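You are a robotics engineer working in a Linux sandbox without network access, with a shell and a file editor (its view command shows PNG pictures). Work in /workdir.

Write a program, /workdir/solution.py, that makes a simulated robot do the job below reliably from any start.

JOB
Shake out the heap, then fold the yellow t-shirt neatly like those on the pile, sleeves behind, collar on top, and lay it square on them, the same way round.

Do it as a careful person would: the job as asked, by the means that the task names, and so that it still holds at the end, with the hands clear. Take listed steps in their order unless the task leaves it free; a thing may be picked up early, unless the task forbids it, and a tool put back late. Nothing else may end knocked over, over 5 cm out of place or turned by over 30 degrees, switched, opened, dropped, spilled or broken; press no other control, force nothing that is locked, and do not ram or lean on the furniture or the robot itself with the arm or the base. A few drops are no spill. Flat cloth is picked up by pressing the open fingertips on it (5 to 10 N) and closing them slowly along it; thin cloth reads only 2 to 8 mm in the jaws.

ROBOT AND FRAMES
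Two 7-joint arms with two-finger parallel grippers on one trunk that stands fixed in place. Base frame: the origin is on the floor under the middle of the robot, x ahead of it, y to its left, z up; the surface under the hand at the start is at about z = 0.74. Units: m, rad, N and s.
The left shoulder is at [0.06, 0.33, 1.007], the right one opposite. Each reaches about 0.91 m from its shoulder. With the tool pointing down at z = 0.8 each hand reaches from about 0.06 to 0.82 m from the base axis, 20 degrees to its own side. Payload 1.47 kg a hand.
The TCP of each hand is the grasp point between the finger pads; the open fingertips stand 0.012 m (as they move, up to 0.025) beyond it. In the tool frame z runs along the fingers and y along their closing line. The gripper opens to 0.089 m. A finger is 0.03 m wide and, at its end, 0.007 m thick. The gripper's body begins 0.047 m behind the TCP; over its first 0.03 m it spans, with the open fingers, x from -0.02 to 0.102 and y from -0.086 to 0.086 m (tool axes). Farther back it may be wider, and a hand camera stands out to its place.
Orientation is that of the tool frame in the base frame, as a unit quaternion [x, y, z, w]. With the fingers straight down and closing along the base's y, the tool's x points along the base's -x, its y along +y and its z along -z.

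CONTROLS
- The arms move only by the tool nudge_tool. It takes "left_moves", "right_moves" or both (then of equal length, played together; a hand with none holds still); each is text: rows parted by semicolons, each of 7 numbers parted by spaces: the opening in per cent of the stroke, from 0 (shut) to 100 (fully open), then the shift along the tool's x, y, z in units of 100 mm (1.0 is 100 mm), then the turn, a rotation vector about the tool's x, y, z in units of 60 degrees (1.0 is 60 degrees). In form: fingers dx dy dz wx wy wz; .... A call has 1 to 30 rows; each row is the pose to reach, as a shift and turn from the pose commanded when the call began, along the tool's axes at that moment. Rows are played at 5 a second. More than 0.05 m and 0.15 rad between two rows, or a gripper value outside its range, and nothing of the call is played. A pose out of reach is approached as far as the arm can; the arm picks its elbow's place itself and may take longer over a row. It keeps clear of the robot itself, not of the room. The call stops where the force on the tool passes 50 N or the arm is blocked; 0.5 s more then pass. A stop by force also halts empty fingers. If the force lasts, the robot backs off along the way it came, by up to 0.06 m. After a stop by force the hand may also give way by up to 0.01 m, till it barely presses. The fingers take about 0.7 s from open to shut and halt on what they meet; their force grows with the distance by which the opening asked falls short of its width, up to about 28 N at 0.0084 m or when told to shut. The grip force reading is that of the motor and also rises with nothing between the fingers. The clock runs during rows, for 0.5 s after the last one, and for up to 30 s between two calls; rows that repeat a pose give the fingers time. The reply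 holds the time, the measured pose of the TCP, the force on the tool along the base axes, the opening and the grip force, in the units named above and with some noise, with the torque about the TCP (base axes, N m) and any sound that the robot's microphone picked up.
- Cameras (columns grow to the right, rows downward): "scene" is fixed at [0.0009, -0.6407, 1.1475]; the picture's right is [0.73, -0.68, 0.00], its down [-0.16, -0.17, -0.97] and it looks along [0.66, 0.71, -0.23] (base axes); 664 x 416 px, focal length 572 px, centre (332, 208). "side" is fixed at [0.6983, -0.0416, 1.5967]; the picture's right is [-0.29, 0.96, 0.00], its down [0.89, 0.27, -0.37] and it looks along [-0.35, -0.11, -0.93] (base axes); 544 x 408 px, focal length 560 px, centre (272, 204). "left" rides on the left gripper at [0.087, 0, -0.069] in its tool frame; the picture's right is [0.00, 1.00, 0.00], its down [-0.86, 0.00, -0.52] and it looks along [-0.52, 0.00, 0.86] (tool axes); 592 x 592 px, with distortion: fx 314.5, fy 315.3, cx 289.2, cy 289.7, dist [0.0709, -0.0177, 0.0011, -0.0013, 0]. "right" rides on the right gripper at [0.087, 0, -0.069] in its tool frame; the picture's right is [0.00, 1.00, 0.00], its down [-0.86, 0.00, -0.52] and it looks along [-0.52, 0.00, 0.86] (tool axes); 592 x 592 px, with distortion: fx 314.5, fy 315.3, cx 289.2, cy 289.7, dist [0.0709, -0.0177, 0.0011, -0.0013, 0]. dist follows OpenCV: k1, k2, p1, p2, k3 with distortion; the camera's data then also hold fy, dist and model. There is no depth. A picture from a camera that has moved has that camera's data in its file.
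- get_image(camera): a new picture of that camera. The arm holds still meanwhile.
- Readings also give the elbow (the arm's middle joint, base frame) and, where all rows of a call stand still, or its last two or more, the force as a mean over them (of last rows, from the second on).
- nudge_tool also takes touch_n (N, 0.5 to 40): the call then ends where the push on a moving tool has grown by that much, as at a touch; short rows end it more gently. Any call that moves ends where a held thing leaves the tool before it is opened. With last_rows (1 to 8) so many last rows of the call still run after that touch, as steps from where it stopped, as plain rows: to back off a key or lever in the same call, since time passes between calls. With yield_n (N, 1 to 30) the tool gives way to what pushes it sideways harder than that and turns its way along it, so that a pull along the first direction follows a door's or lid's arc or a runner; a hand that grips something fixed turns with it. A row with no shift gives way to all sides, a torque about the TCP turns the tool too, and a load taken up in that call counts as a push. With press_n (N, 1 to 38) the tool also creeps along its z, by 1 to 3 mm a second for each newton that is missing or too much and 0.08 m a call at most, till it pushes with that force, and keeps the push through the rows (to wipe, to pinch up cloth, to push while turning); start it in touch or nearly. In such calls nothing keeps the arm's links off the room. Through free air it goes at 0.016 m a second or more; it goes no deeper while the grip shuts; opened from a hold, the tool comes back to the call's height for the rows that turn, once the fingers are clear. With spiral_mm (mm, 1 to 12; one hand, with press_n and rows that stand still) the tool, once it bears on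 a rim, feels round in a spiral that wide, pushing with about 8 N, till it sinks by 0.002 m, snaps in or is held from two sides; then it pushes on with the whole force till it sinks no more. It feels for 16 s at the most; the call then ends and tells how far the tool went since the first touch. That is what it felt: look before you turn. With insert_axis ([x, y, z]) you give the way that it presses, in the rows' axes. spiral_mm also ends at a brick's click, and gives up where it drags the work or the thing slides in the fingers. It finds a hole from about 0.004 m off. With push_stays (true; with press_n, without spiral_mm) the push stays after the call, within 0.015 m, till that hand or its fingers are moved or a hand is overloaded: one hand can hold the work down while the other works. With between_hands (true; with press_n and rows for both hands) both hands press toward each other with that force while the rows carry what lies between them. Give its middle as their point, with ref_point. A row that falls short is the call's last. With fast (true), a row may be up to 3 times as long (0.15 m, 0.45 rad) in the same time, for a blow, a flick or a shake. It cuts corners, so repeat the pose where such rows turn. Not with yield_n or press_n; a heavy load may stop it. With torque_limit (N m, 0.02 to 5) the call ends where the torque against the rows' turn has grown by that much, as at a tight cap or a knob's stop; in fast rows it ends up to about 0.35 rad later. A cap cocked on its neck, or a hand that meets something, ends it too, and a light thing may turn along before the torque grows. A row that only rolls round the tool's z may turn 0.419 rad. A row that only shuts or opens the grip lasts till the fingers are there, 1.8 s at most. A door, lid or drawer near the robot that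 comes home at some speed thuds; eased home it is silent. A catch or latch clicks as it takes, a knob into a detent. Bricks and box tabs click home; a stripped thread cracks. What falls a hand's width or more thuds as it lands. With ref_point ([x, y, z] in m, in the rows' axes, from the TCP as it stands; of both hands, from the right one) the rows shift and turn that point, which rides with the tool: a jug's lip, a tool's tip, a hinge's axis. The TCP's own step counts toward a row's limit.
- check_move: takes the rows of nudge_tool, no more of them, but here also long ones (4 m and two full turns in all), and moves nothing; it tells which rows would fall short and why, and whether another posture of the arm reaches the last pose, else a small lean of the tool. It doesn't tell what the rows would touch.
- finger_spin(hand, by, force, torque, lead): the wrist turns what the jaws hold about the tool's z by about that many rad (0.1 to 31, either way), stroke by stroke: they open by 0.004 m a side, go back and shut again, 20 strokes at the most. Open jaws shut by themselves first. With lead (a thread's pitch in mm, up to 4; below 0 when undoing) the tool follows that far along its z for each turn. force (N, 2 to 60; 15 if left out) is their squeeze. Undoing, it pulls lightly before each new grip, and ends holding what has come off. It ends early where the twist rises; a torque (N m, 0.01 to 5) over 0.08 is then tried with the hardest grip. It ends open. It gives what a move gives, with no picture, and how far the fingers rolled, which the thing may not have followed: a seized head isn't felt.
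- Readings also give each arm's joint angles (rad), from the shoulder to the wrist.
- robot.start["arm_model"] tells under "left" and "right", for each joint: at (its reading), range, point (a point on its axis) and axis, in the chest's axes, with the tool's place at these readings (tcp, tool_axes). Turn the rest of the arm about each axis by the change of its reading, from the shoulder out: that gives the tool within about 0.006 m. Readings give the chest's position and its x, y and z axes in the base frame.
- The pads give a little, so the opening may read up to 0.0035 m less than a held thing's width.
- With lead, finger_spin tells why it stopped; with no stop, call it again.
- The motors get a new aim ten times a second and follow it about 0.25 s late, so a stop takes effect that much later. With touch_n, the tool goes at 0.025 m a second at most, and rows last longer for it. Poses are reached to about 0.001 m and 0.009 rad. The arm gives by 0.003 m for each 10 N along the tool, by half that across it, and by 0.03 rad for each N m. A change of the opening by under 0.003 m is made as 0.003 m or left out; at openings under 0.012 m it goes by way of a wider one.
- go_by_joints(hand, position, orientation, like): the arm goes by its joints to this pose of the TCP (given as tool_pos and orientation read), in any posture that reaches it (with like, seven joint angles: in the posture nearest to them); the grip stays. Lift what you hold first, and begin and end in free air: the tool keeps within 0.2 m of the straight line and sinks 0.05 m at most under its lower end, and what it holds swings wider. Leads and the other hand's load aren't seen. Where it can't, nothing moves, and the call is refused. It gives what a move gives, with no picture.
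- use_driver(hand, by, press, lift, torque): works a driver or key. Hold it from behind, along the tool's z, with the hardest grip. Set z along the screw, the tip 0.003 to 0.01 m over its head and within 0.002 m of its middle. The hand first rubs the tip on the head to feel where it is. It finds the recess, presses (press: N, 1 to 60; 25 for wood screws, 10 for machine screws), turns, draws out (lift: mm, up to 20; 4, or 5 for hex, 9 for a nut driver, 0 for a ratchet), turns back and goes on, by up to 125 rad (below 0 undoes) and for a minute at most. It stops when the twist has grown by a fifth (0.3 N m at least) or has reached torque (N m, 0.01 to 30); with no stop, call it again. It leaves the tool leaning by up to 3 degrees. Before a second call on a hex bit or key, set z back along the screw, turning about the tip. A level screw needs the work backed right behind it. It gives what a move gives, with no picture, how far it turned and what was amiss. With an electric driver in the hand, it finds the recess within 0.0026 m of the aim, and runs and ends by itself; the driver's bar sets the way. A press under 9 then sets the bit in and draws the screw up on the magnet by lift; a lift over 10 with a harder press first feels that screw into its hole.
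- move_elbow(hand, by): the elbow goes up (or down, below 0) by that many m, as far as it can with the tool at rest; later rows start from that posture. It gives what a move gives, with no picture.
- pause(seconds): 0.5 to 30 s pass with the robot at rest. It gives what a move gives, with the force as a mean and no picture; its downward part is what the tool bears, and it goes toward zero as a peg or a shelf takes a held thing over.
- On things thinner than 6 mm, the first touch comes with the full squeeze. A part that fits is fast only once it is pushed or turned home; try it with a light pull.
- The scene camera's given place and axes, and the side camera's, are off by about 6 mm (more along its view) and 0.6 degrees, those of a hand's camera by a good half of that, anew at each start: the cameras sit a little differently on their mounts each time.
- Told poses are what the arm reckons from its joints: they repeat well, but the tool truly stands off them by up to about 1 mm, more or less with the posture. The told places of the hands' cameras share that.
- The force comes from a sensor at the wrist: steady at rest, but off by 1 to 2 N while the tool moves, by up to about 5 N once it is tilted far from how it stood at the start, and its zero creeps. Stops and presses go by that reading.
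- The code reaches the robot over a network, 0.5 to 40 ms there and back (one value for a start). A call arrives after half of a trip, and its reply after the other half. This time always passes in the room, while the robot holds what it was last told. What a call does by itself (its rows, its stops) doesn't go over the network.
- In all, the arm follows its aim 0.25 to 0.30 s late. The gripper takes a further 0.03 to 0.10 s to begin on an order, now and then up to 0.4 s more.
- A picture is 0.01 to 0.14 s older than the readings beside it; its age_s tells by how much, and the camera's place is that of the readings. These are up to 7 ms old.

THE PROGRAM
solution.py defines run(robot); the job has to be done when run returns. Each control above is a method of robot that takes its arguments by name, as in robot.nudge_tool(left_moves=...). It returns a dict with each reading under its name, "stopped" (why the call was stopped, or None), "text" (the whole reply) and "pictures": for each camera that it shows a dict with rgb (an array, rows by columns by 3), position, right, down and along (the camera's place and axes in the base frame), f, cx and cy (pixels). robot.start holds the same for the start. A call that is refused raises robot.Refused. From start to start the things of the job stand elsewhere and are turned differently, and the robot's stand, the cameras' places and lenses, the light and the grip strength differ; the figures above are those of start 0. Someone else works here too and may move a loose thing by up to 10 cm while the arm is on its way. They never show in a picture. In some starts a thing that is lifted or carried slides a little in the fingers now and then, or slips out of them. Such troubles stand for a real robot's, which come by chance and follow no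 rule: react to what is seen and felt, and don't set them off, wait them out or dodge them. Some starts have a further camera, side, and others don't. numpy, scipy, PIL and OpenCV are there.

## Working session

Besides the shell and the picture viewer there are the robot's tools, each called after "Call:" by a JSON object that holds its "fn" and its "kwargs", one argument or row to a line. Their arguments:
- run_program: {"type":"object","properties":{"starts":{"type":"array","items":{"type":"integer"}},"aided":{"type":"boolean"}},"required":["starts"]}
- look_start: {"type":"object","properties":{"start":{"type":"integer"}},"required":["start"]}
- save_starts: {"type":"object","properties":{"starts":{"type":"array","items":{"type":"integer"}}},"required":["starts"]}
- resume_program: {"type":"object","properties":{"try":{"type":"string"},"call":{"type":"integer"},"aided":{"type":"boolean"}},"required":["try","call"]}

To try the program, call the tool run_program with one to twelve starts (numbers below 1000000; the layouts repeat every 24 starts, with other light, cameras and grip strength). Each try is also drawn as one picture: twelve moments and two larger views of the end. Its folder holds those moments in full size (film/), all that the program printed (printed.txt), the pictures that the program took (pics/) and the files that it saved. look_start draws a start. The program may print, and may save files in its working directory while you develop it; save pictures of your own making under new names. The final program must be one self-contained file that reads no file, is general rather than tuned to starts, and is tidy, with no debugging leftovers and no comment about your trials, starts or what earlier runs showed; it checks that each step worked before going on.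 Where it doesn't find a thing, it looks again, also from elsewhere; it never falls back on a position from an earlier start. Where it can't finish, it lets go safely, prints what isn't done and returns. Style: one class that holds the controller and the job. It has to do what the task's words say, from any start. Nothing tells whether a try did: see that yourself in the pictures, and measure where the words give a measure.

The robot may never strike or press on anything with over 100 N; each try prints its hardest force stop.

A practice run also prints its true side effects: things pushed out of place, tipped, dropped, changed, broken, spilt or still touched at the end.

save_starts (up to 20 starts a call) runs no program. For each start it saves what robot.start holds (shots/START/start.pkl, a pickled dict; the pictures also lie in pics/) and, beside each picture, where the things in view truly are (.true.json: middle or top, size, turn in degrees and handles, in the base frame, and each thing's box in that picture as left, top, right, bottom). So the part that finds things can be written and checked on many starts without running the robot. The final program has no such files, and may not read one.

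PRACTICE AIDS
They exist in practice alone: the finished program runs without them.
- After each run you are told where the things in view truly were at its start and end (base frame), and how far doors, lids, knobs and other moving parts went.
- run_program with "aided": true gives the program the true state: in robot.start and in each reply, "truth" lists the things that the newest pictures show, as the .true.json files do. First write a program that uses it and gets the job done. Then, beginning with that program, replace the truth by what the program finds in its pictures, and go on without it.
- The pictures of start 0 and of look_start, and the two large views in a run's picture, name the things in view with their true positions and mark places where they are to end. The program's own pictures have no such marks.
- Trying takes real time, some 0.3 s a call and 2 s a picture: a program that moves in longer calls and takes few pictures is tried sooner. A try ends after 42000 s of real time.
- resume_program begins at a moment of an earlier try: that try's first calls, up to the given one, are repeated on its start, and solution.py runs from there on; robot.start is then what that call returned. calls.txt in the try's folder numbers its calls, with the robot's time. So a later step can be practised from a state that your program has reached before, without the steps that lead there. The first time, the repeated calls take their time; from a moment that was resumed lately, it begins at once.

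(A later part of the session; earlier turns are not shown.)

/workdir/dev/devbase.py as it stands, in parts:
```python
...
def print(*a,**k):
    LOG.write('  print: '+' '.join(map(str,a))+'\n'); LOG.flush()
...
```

View /workdir/v/a.png

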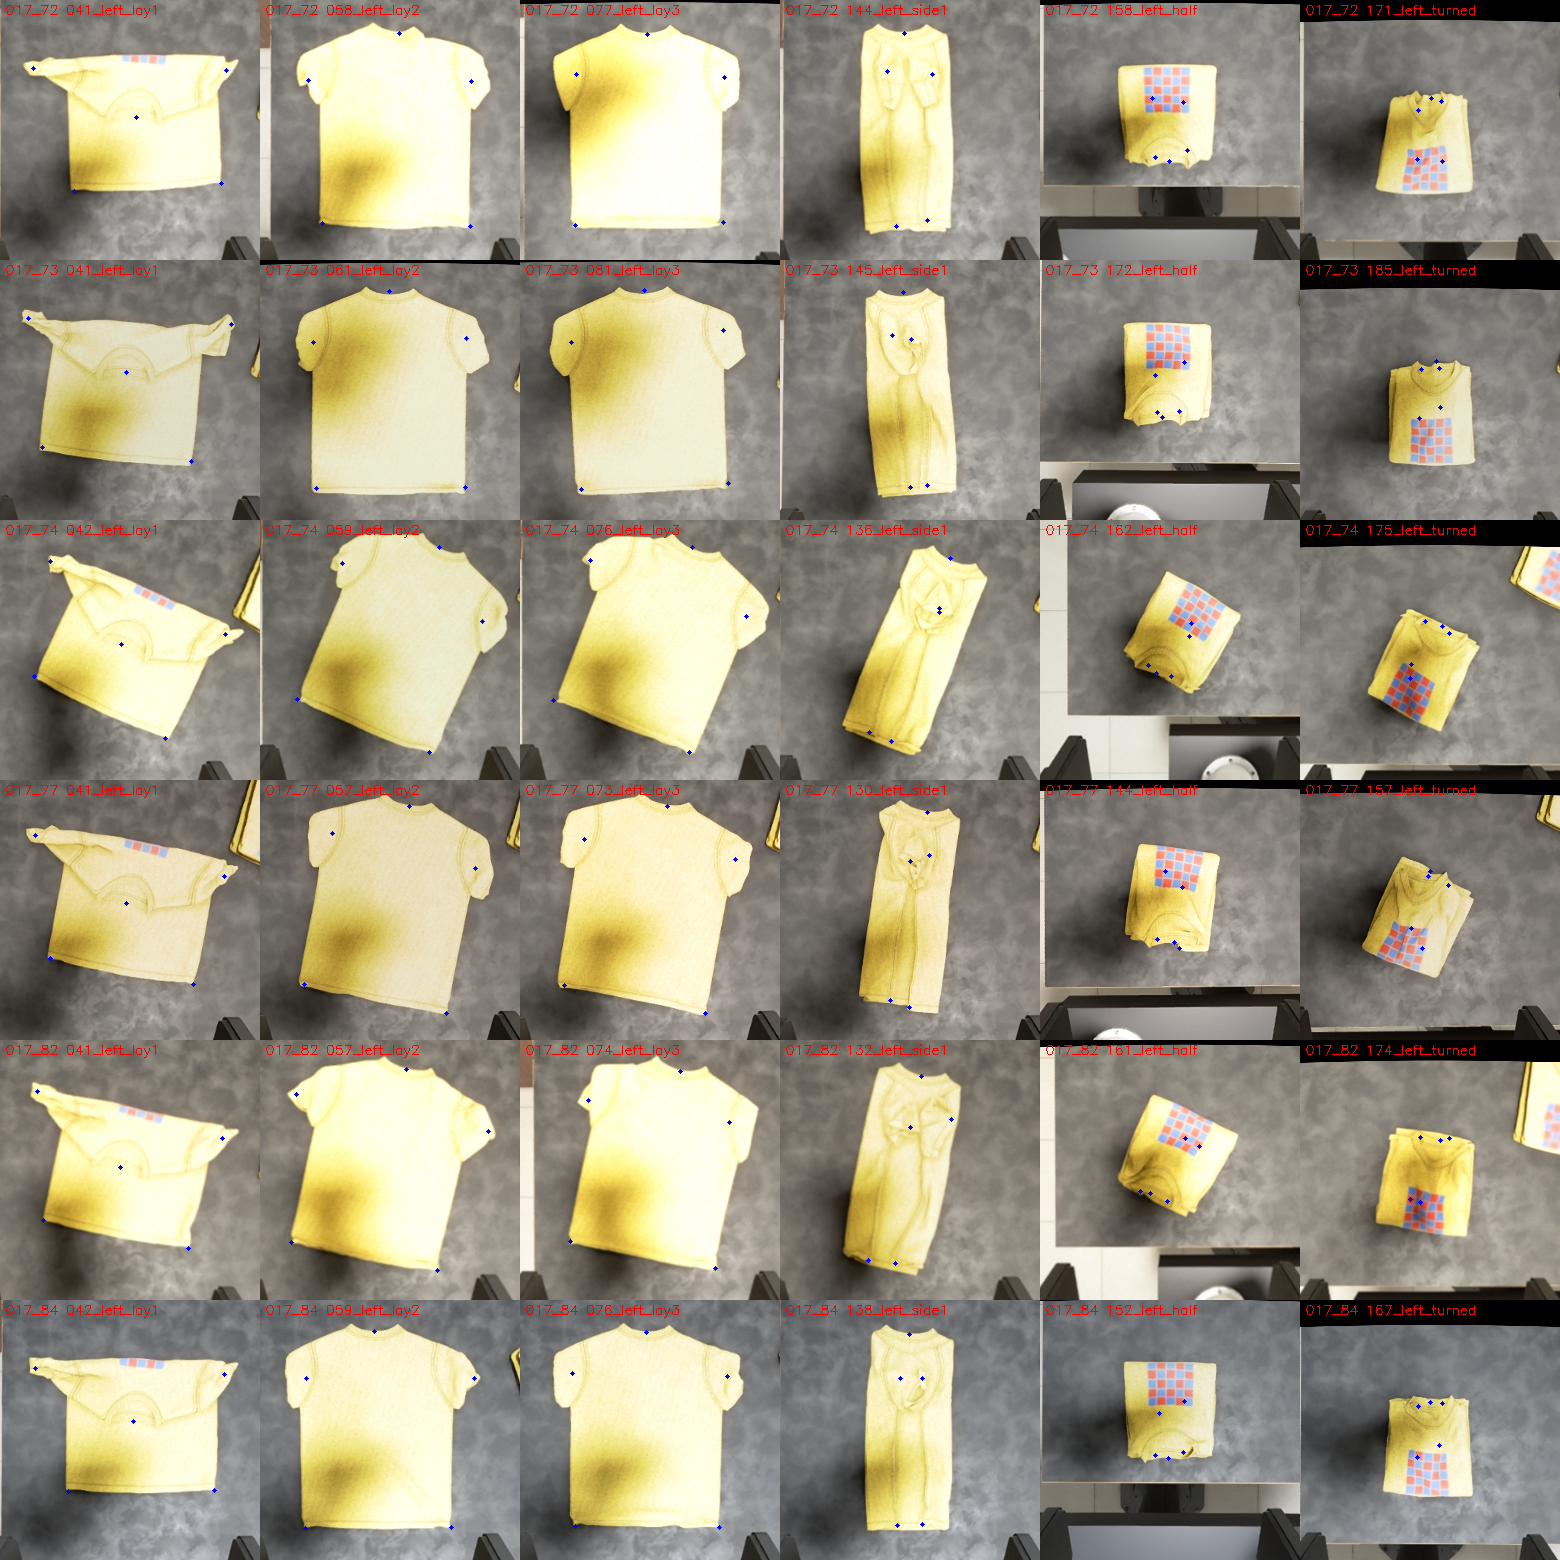

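View /workdir/v/b.png

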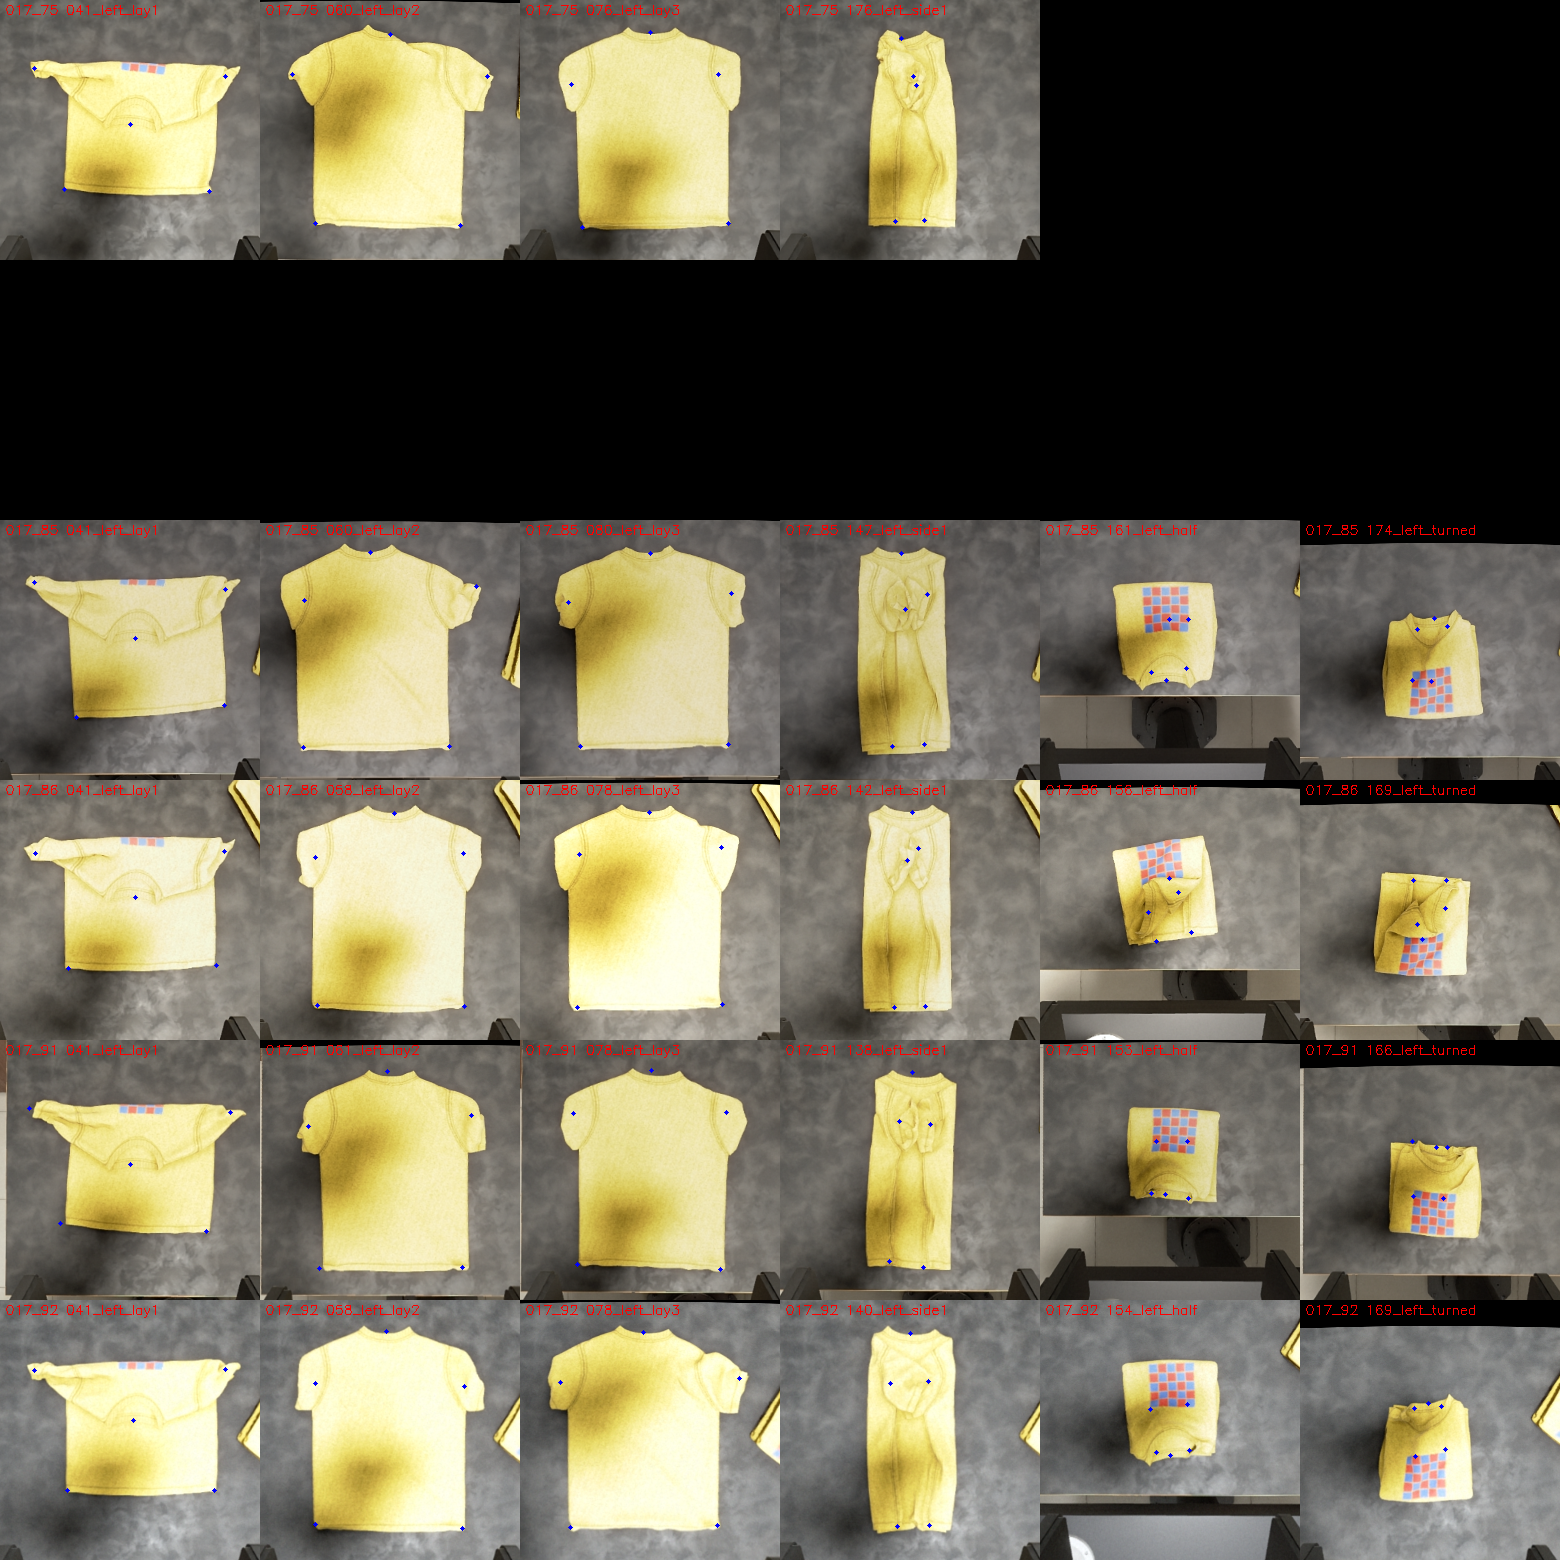

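```bash
cd /workdir; cat > dev/g1.py <<'E'
import re,glob,sys
# after each closing call: gaps/forces, and in the next call
for run in sys.argv[1:]:
  for d in sorted(glob.glob(f'runs/{run}_*'),key=lambda d:int(re.findall(r'\d+$',d)[0])):
    L=open(d+'/log.txt').read().split('\n'); out=[]
    calls=[l for l in L if ' . ' in l]
    for i,l in enumerate(calls):
        m=re.search(r"nudge (\d+) \{'press_n': 7\}",l)
        if m and int(m.group(1))>4:
            g=re.findall(r'g0\.0(\d+)/(\d+)',l); h=re.findall(r'g0\.0(\d+)/(\d+)',calls[i+1]) if i+1<len(calls) else []
            out.append(','.join('%d/%s'%(int(a),b) for a,b in g)+'>'+','.join('%d/%s'%(int(a),b) for a,b in h))
    print(d[5:],' '.join(out))
E
python3 dev/g1.py 016 017 018; grep -n -A12 "spots" runs/017_start86/log.txt | cut -c1-260 | head -40
```

```text
016_start48 43/21,77/8>43/20,71/6 40/4,37/21>31/4,37/21 31/4>31/4 37/4>31/4 40/5>31/3 31/20>28/20 53/5,43/6>47/4,40/6 65/6,81/20>53/4,71/18
016_start49 48/9,55/7>44/8,53/6 28/28,48/9>28/28,39/7 39/4>28/27 28/3>28/2 39/6>39/5 44/28>44/28 39/8,39/8>37/7,37/7 113/27,80/15>108/25,76/14
016_start50 44/28,73/14>44/28,68/13 39/3,31/28>23/28,31/28 36/4>36/4 36/4>23/28 44/6>39/5 36/5>36/4 57/6,36/3>52/4,23/28 88/28,81/14>81/25,75/14
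016_start51 48/6,76/11>40/4,72/9 36/4,36/28>32/4,36/28 32/4>24/28 24/28>24/28 44/28>44/28 52/7>52/7 36/5,28/4>16/28,28/4 76/14,64/9>76/13,60/8
016_start53 43/28,51/7>43/28,49/6 27/28,32/5>27/28,32/5 27/28>27/28 32/6>32/5 41/6>35/5 35/5>41/6 0/23,35/4>281/0,284/0 35/3,0/23>284/0,281/0 51/7,0/23>281/0,281/0
016_start56 63/6,0/16>287/0,281/0 59/7,36/20>50/20,36/21 43/2,33/19>23/20,26/20 40/3>43/4 23/20>23/20 50/4>53/3 33/20>33/20 53/2,43/4>23/20,50/6 69/15,96/20>59/13,89/18
016_start58 40/28,68/12>40/28,65/11 40/4,43/5>29/28,25/28 32/5>32/6 43/4>43/4 43/7>40/6 25/3>29/4 50/7,40/4>43/5,25/28 68/9,83/16>65/8,79/15
016_start60 53/7,67/13>45/5,65/12 47/9,47/7>40/5,45/6 25/28>25/28 35/4>25/29 27/5>27/4 40/5>35/3 45/4,35/6>25/28,32/6 67/8,80/16>55/5,75/15
016_start61 35/24,77/10>35/25,73/9 38/8,46/8>32/5,38/7 32/6>32/7 32/3>32/4 46/19>38/25 28/7>28/7 10/0,7/0>283/0,280/0 28/4,0/0>280/0,280/0 28/4,0/20>280/0,280/0
016_start62 48/4,48/28>32/28,48/28 52/5,52/7>44/4,44/5 23/28>23/28 32/4>32/4 44/28>44/28 44/6>40/6 16/28,23/28>16/28,23/28 85/14,75/26>81/13,72/25
016_start67 46/7,46/28>38/7,46/28 32/5,35/4>32/5,32/3 46/6>46/6 49/5>46/4 21/28>21/28 32/4>35/5 38/9,53/6>46/10,53/5 49/28,46/28>46/28,46/28
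016_start68 46/4,49/5>42/3,46/5 27/28,27/28>23/28,27/28 34/4>34/4 42/4>42/4 34/6>34/6 34/6>42/6 42/4,15/27>42/4,15/28 87/26,72/26>84/26,68/24
017_start72 48/4,69/12>43/3,69/10 32/4,52/5>32/4,43/4 36/6,41/6>32/5,41/6 36/6>36/6 43/5>24/28 41/4>41/4 43/4>41/4 43/5,36/6>43/6,36/5 88/15,84/28>80/13,84/27
017_start73 48/22,60/6>48/22,52/4 36/6,36/4>36/6,36/4 40/6,40/5>40/6,40/5 36/2,44/6>32/2,40/6 36/3>24/22 32/5>28/5 40/6>40/7 36/4>36/4 40/22,48/5>36/22,48/5 116/22,104/20>112/22,100/19
017_start74 61/9,45/27>48/26,45/27 45/6,48/8>38/4,38/6 38/5,35/27>35/4,35/27 26/27>26/27 32/3>32/3 48/6>45/5 35/5>38/5 51/6,38/3>26/27,26/26 122/27,99/26>115/26,96/26
017_start75 50/21,69/7>43/21,63/7 40/3,40/21>23/21,36/21 40/21,36/21>36/21,36/20 36/4,33/3>33/3,26/2 36/4>33/3 36/5>33/5 40/21>40/21 53/13>43/20 59/8,0/17>284/0,281/0 43/21,3/0>284/0,284/0 43/21,0/17>284/0,281/0
017_start77 48/5,67/12>45/4,64/11 35/7,35/5>35/7,32/4 38/8,35/6>35/7,32/6 32/4>32/4 29/7>29/7 35/5>35/5 45/5>35/3 32/6,32/4>29/4,32/4 115/27,99/26>112/25,99/25
017_start80 51/6,16/2>49/5,0/23
017_start82 53/7,68/8>49/6,61/7 30/5,34/28>30/5,34/28 46/5,53/6>46/4,49/6 34/4>30/5 42/8>42/8 46/6>42/6 27/4>27/3 42/5,19/28>34/4,19/28 103/27,87/28>99/27,84/28
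017_start84 44/25,59/11>41/25,52/25 37/5,33/7>33/4,33/6 37/7,37/25>33/5,33/25 33/3,33/5>30/2,30/4 30/7>30/7 33/8>33/8 37/9>37/10 48/25>48/25 37/5,37/25>41/6,37/25 115/24,85/24>107/23,81/23
017_start85 56/5,60/10>48/3,48/28 24/28,32/4>24/27,32/4 36/3,24/28>36/2,24/28 43/3>43/4 24/27>24/28 52/4>52/4 36/3>24/28 24/28,24/28>24/28,24/28 116/28,125/26>112/27,120/24
017_start86 47/4,77/11>43/3,77/11 40/5,53/5>37/3,43/3 40/5,37/28>40/5,37/28 31/6,31/5>28/5,31/6 28/6>28/6 28/6>28/5 47/17>43/28 43/27>43/28 47/7,15/0>37/4,0/23 81/17,136/26>77/16,133/25
017_start91 67/6,48/5>63/6,44/5 52/6,44/6>37/3,41/4 41/5,41/8>37/4,41/8 33/4>33/4 37/4>33/3 48/4>44/4 37/6>33/5 48/5,41/6>52/7,41/6 137/22,133/22>133/21,129/23
017_start92 40/28,48/28>40/28,43/28 32/6,36/4>32/6,32/4 36/9,40/9>32/8,36/8 32/5,32/4>32/3,32/5 36/6>36/6 29/6>29/5 36/6>36/6 32/8>32/8 40/28,40/10>40/28,36/10 89/28,76/15>84/26,72/13
018_start96 51/6,64/7>48/5,48/25 48/7,48/6>48/7,38/4 51/4,48/5>51/4,38/3 48/3,51/5>48/4,45/2 58/4,64/8>58/5,45/25 195/0,195/1>285/0,285/0 51/5,64/10>51/4,61/9 51/6,26/25>51/6,26/25
018_start97 44/28,44/28>44/28,41/28 33/5,30/5>33/6,30/5 381/1,355/1>289/0,281/0 411/1,400/0>285/0,274/0 414/2,407/1>285/0,274/0 414/1,403/1>289/0,274/0
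018_start98 53/8,47/6>43/6,43/5 47/4,37/3>25/28,25/28 28/28>28/28 37/3>37/3 19/28>19/28 47/3>28/28 0/23,47/7>279/0,288/0 0/23,53/6>279/0,279/0 0/23,53/7>279/0,279/0
018_start99 35/24,64/10>35/25,48/24 45/4,72/11>40/4,67/10 48/4,67/10>40/3,67/10 45/24,80/11>45/24,77/11 368/0,355/1>285/0,288/0 371/0,376/0>285/0,275/0 45/23,77/13>45/24,77/13 45/24,77/13>45/24,72/12
018_start101 65/8,60/8>60/8,48/22 72/8,48/23>67/8,43/22 43/2,40/4>29/22,36/4 36/3>32/3 43/5>48/6 40/6>40/6 36/3>40/4 40/22,40/22>40/22,40/22 60/7,67/10>43/21,65/9 43/22,43/22>43/22,43/22
018_start104 48/4,44/5>48/4,44/4 36/5,32/4>36/4,27/3 27/4>27/3 41/3>24/28 36/4>20/28 41/8>36/6 48/4,53/6>27/28,53/6 196/0,204/1>284/0,284/0 284/1,272/1>281/0,281/0
018_start106 64/12,55/6>59/11,33/27 48/6,53/5>48/6,48/3 44/5,35/4>40/4,20/27
018_start108 56/4,48/23>52/3,48/23 36/4,32/14>32/3,28/23 36/3>24/23 48/4>28/23 40/23>40/23 44/5>44/5 44/3,64/6>28/22,60/4 76/12,64/8>68/10,60/8 64/10,48/22>48/23,48/23
018_start109 48/28,48/28>44/28,44/28 68/14,44/27>64/13,40/28 44/9,36/9>36/7,36/8 28/5>28/5 32/4>36/6 28/7>28/7 32/5>32/6 36/28,36/9>36/28,36/10 32/9,60/12>32/9,44/28 40/7,80/14>40/6,72/12
018_start110 44/28,36/28>44/28,36/28 40/8,32/8>36/6,32/6 32/6>32/5 32/3>24/28 32/8>32/7 28/7>28/6 36/7,36/28>28/4,36/28 40/9,60/13>40/9,48/29 68/13,48/28>60/12,44/28
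018_start115 50/7,43/4>47/5,40/3 43/6,50/6>43/6,50/5 25/28,32/5>25/28,36/5 36/3>40/3 32/4>32/4 36/8>36/8 32/5>32/4 43/4,47/7>25/28,47/6 72/12,65/10>47/28,47/28 79/12,40/28>68/10,40/28
018_start116 41/28,59/7>41/28,48/28 41/5,48/28>41/5,48/28 44/4,44/6>30/28,41/5 48/6>48/6 44/6>48/6 37/7>41/6 30/4>30/4 63/7,52/7>37/28,48/6
153:  print: spots {'left': array([0.399, 0.068]), 'right': array([ 0.402, -0.068])}
154-[143 262.8|2925]   . go_by 1 {'hand': 'left', 'like': '[0.059 0.300 0.000 1.800 0.000 1.100 1.618]'} L[0.750 0.265 0.896] F[-0.2, -0.4, 0.2] g0.0887/0 q(0.1 1.0 0.0 0.8 0.1 1.4 1.6)
155-[144 266.5|2933]   . go_by 1 {'hand': 'right', 'like': '[0.479 0.300 0.000 1.800 0.000 1.100 2.406]'} R[0.737 0.095 0.899] F[-0.6, 0.0, -0.6] g0.0887/0 q(0.4 1.0 0.2 0.9 0.1 0.8 2.3)
156-[145 267.4|2935]   . nudge 1 {'fast': True} L[0.749 0.263 0.896] F[-0.2, 0.2, -0.1] g0.0487/0 q(0.1 0.9 0.0 0.8 0.1 1.4 1.6) R[0.737 0.096 0.899] F[-0.8, 0.0, -0.7] g0.0487/0 q(0.4 1.0 0.2 1.0 0.1 0.8 2.3)
157-[146 269.4|2962]   . nudge 3  L[0.750 0.264 0.782] F[-0.4, 0.1, 0.4] g0.0487/0 q(0.1 1.1 0.0 0.9 0.1 1.2 1.6) R[0.735 0.097 0.786] F[-0.7, -0.3, -0.5] g0.0487/0 q(0.4 1.2 0.2 1.0 0.2 0.6 2.3)
158-[147 270.8|2991]   . nudge 4 {'press_n': 7} L[0.749 0.263 0.770] F[0.0, -0.2, 0.8] g0.0487/0 q(0.1 1.1 0.0 0.9 0.1 1.2 1.6) R[0.739 0.103 0.776] F[-0.8, -0.5, -0.2] g0.0487/0 q(0.4 1.2 0.2 0.9 0.2 0.6 2.3)
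159-[148 272.1|3025]   . nudge 4 {'press_n': 7} L[0.749 0.263 0.765] F[0.1, 0.9, 5.3] g0.0493/1 q(0.1 1.1 0.0 0.9 0.1 1.1 1.6) R[0.742 0.105 0.773] F[-2.1, -1.8, 4.9] g0.0493/1 q(0.4 1.3 0.2 0.8 0.1 0.6 2.3)
160-[149 274.9|3103]   . nudge 11 {'press_n': 7} L[0.729 0.263 0.768] F[2.1, 0.2, 6.7] g0.0047/7 q(0.1 1.0 0.0 1.2 0.1 1.0 1.6) R[0.726 0.119 0.772] F[0.2, -2.1, 5.4] g0.0015/0 q(0.4 1.2 0.2 0.9 0.2 0.6 2.3)
161-[150 280.0|3233]   . nudge 19  L[0.334 0.269 0.782] F[0.3, -0.3, 0.7] g0.0037/4 q(0.2 -0.2 0.0 2.9 0.2 0.5 1.5) R[0.328 0.127 0.781] F[-0.2, 0.5, -0.4] g0.0000/23 q(0.8 0.4 0.2 2.1 -0.1 0.6 2.5)
162-[151 281.8|3267]   . nudge 4  L[0.313 0.269 0.833] F[0.1, 0.1, 0.1] g0.0288/0 q(0.1 -0.5 0.1 2.9 0.2 0.7 1.6) R[0.308 0.126 0.831] F[-0.4, 0.1, -0.6] g0.0279/0 q(0.8 0.3 0.2 2.1 -0.0 0.7 2.5)
163-[152 282.5|3268]   . nudge 1 {'fast': True} L[0.314 0.269 0.893] F[-0.2, 0.0, 0.6] g0.0288/0 q(0.1 -0.7 0.1 2.8 0.2 1.0 1.6) R[0.309 0.127 0.890] F[-0.1, 0.5, -0.1] g0.0279/0 q(0.8 0.2 0.2 2.1 0.0 0.8 2.5)
164-[153 285.9|3274]   . go_by 1 {'hand': 'right', 'like': '[-0.100 0.300 0.000 1.800 0.000 1.100 0.300]'} R[0.360 -0.360 1.104] F[0.0, 0.6, -0.4] g0.0279/0 q(-0.1 -0.6 -0.0 2.2 0.0 1.5 0.3)
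165-[154 287.8|3278]   . go_by 1 {'hand': 'left', 'like': '[0.566 0.300 0.000 1.800 0.000 1.100 0.566]'} L[0.344 0.196 1.129] F[-0.1, 0.3, 0.4] g0.0288/0 q(0.6 -0.8 0.0 2.3 -0.2 1.4 0.6)
--
189:  print: spots {'left': array([0.1273, 0.068 ]), 'right': array([ 0.1273, -0.068 ])} 0.219
190-[174 319.6|3637]   . go_by 1 {'hand': 'left', 'like': '[-0.027 0.300 0.000 1.800 0.000 1.100 -1.675]'} L[0.531 0.270 0.898] F[0.0, 0.0, 0.2] g0.0887/0 q(-0.3 0.1 0.3 2.1 0.3 0.9 -1.8)
191-[175 322.6|3642]   . go_by 1 {'hand': 'right', 'like': '[0.749 0.300 0.000 1.800 0.000 1.100 2.398]'} R[0.519 0.120 0.895] F[0.0, 0.3, -0.6] g0.0883/0 q(0.8 0.6 -0.1 1.4 0.1 1.0 2.3)
192-[176 323.9|3644]   . nudge 1 {'fast': True} L[0.531 0.270 0.897] F[0.3, 0.1, 0.4] g0.0707/0 q(-0.3 0.1 0.3 2.1 0.3 0.9 -1.8) R[0.519 0.120 0.896] F[-0.5, 0.0, -0.4] g0.0716/0 q(0.8 0.6 -0.1 1.4 0.1 1.0 2.3)
193-[177 325.8|3661]   . nudge 3  L[0.530 0.271 0.790] F[0.1, 0.0, 0.5] g0.0707/0 q(-0.3 0.3 0.3 2.2 0.3 0.7 -1.9) R[0.520 0.119 0.789] F[-0.2, 0.2, -0.2] g0.0716/0 q(0.8 0.7 -0.1 1.5 0.1 0.8 2.3)
194-[178 327.2|3684]   . nudge 4 {'press_n': 7} L[0.529 0.267 0.778] F[-0.1, 0.0, 0.4] g0.0707/0 q(-0.3 0.4 0.3 2.2 0.3 0.6 -1.9) R[0.519 0.120 0.776] F[-0.4, 0.2, -0.1] g0.0716/0 q(0.8 0.8 -0.1 1.5 0.1 0.8 2.3)
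195-[179 329.2|3741]   . nudge 4 {'press_n': 7} L[0.530 0.264 0.769] F[0.1, 0.2, 0.8] g0.0707/0 q(-0.3 0.4 0.3 2.2 0.3 0.6 -1.9) R[0.520 0.122 0.767] F[-0.3, -0.6, 3.3] g0.0716/1 q(0.8 0.8 -0.1 1.5 0.1 0.8 2.3)
196-[180 330.5|3785]   . nudge 4 {'press_n': 7} L[0.530 0.263 0.765] F[-0.6, 1.0, 6.5] g0.0716/2 q(-0.3 0.4 0.3 2.2 0.3 0.6 -1.9) R[0.520 0.122 0.766] F[-1.0, -1.6, 6.3] g0.0716/2 q(0.8 0.8 -0.1 1.5 0.1 0.8 2.3)
197-[181 334.3|3930]   . nudge 16 {'press_n': 7} L[0.500 0.266 0.771] F[2.2, -0.9, 7.4] g0.0081/17 q(-0.3 0.3 0.4 2.3 0.4 0.6 -1.9) R[0.490 0.126 0.775] F[2.4, 0.4, 7.5] g0.0136/26 q(0.8 0.7 -0.1 1.6 0.1 0.7 2.4)
198-[182 337.4|4066]   . nudge 9  L[0.426 0.274 0.990] F[0.1, -1.1, 0.4] g0.0077/16 q(-0.3 -0.3 0.3 2.3 0.4 1.2 -1.9) R[0.415 0.127 0.986] F[-0.1, 0.9, -0.8] g0.0133/25 q(0.9 0.3 -0.0 1.6 0.1 1.1 2.4)
199-[183 340.9|4188]   . nudge 15  L[0.650 -0.134 0.980] F[0.2, -0.4, -0.2] g0.0077/15 q(0.4 0.9 0.5 0.8 -0.2 1.2 -0.4) R[0.718 -0.265 0.974] F[-0.5, 0.6, -0.5] g0.0127/25 q(0.2 0.8 -0.2 0.8 0.2 1.5 1.1)
200-[184 340.9|4189]   pic scene hang [0.688 -0.154 0.950 0.731 -0.229 0.946 0.678 -0.205 0.893 0.674 -0.189 0.928] [0.708 -0.248 0.988] 0.11 0.988 [0.585 -0.187 0.687 -0.297 0.747 -0.272 0.659 -0.116]
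201-[185 344.3|4300]   . nudge 14  L[0.758 -0.073 0.822] F[0.3, -0.4, 0.6] g0.0077/15 q(0.3 1.2 0.4 0.8 -0.3 0.7 -0.5) R[0.822 -0.206 0.821] F[-2.4, 0.3, 3.6] g0.0127/24 q(0.2 1.1 -0.1 0.8 0.3 1.0 1.1)
```

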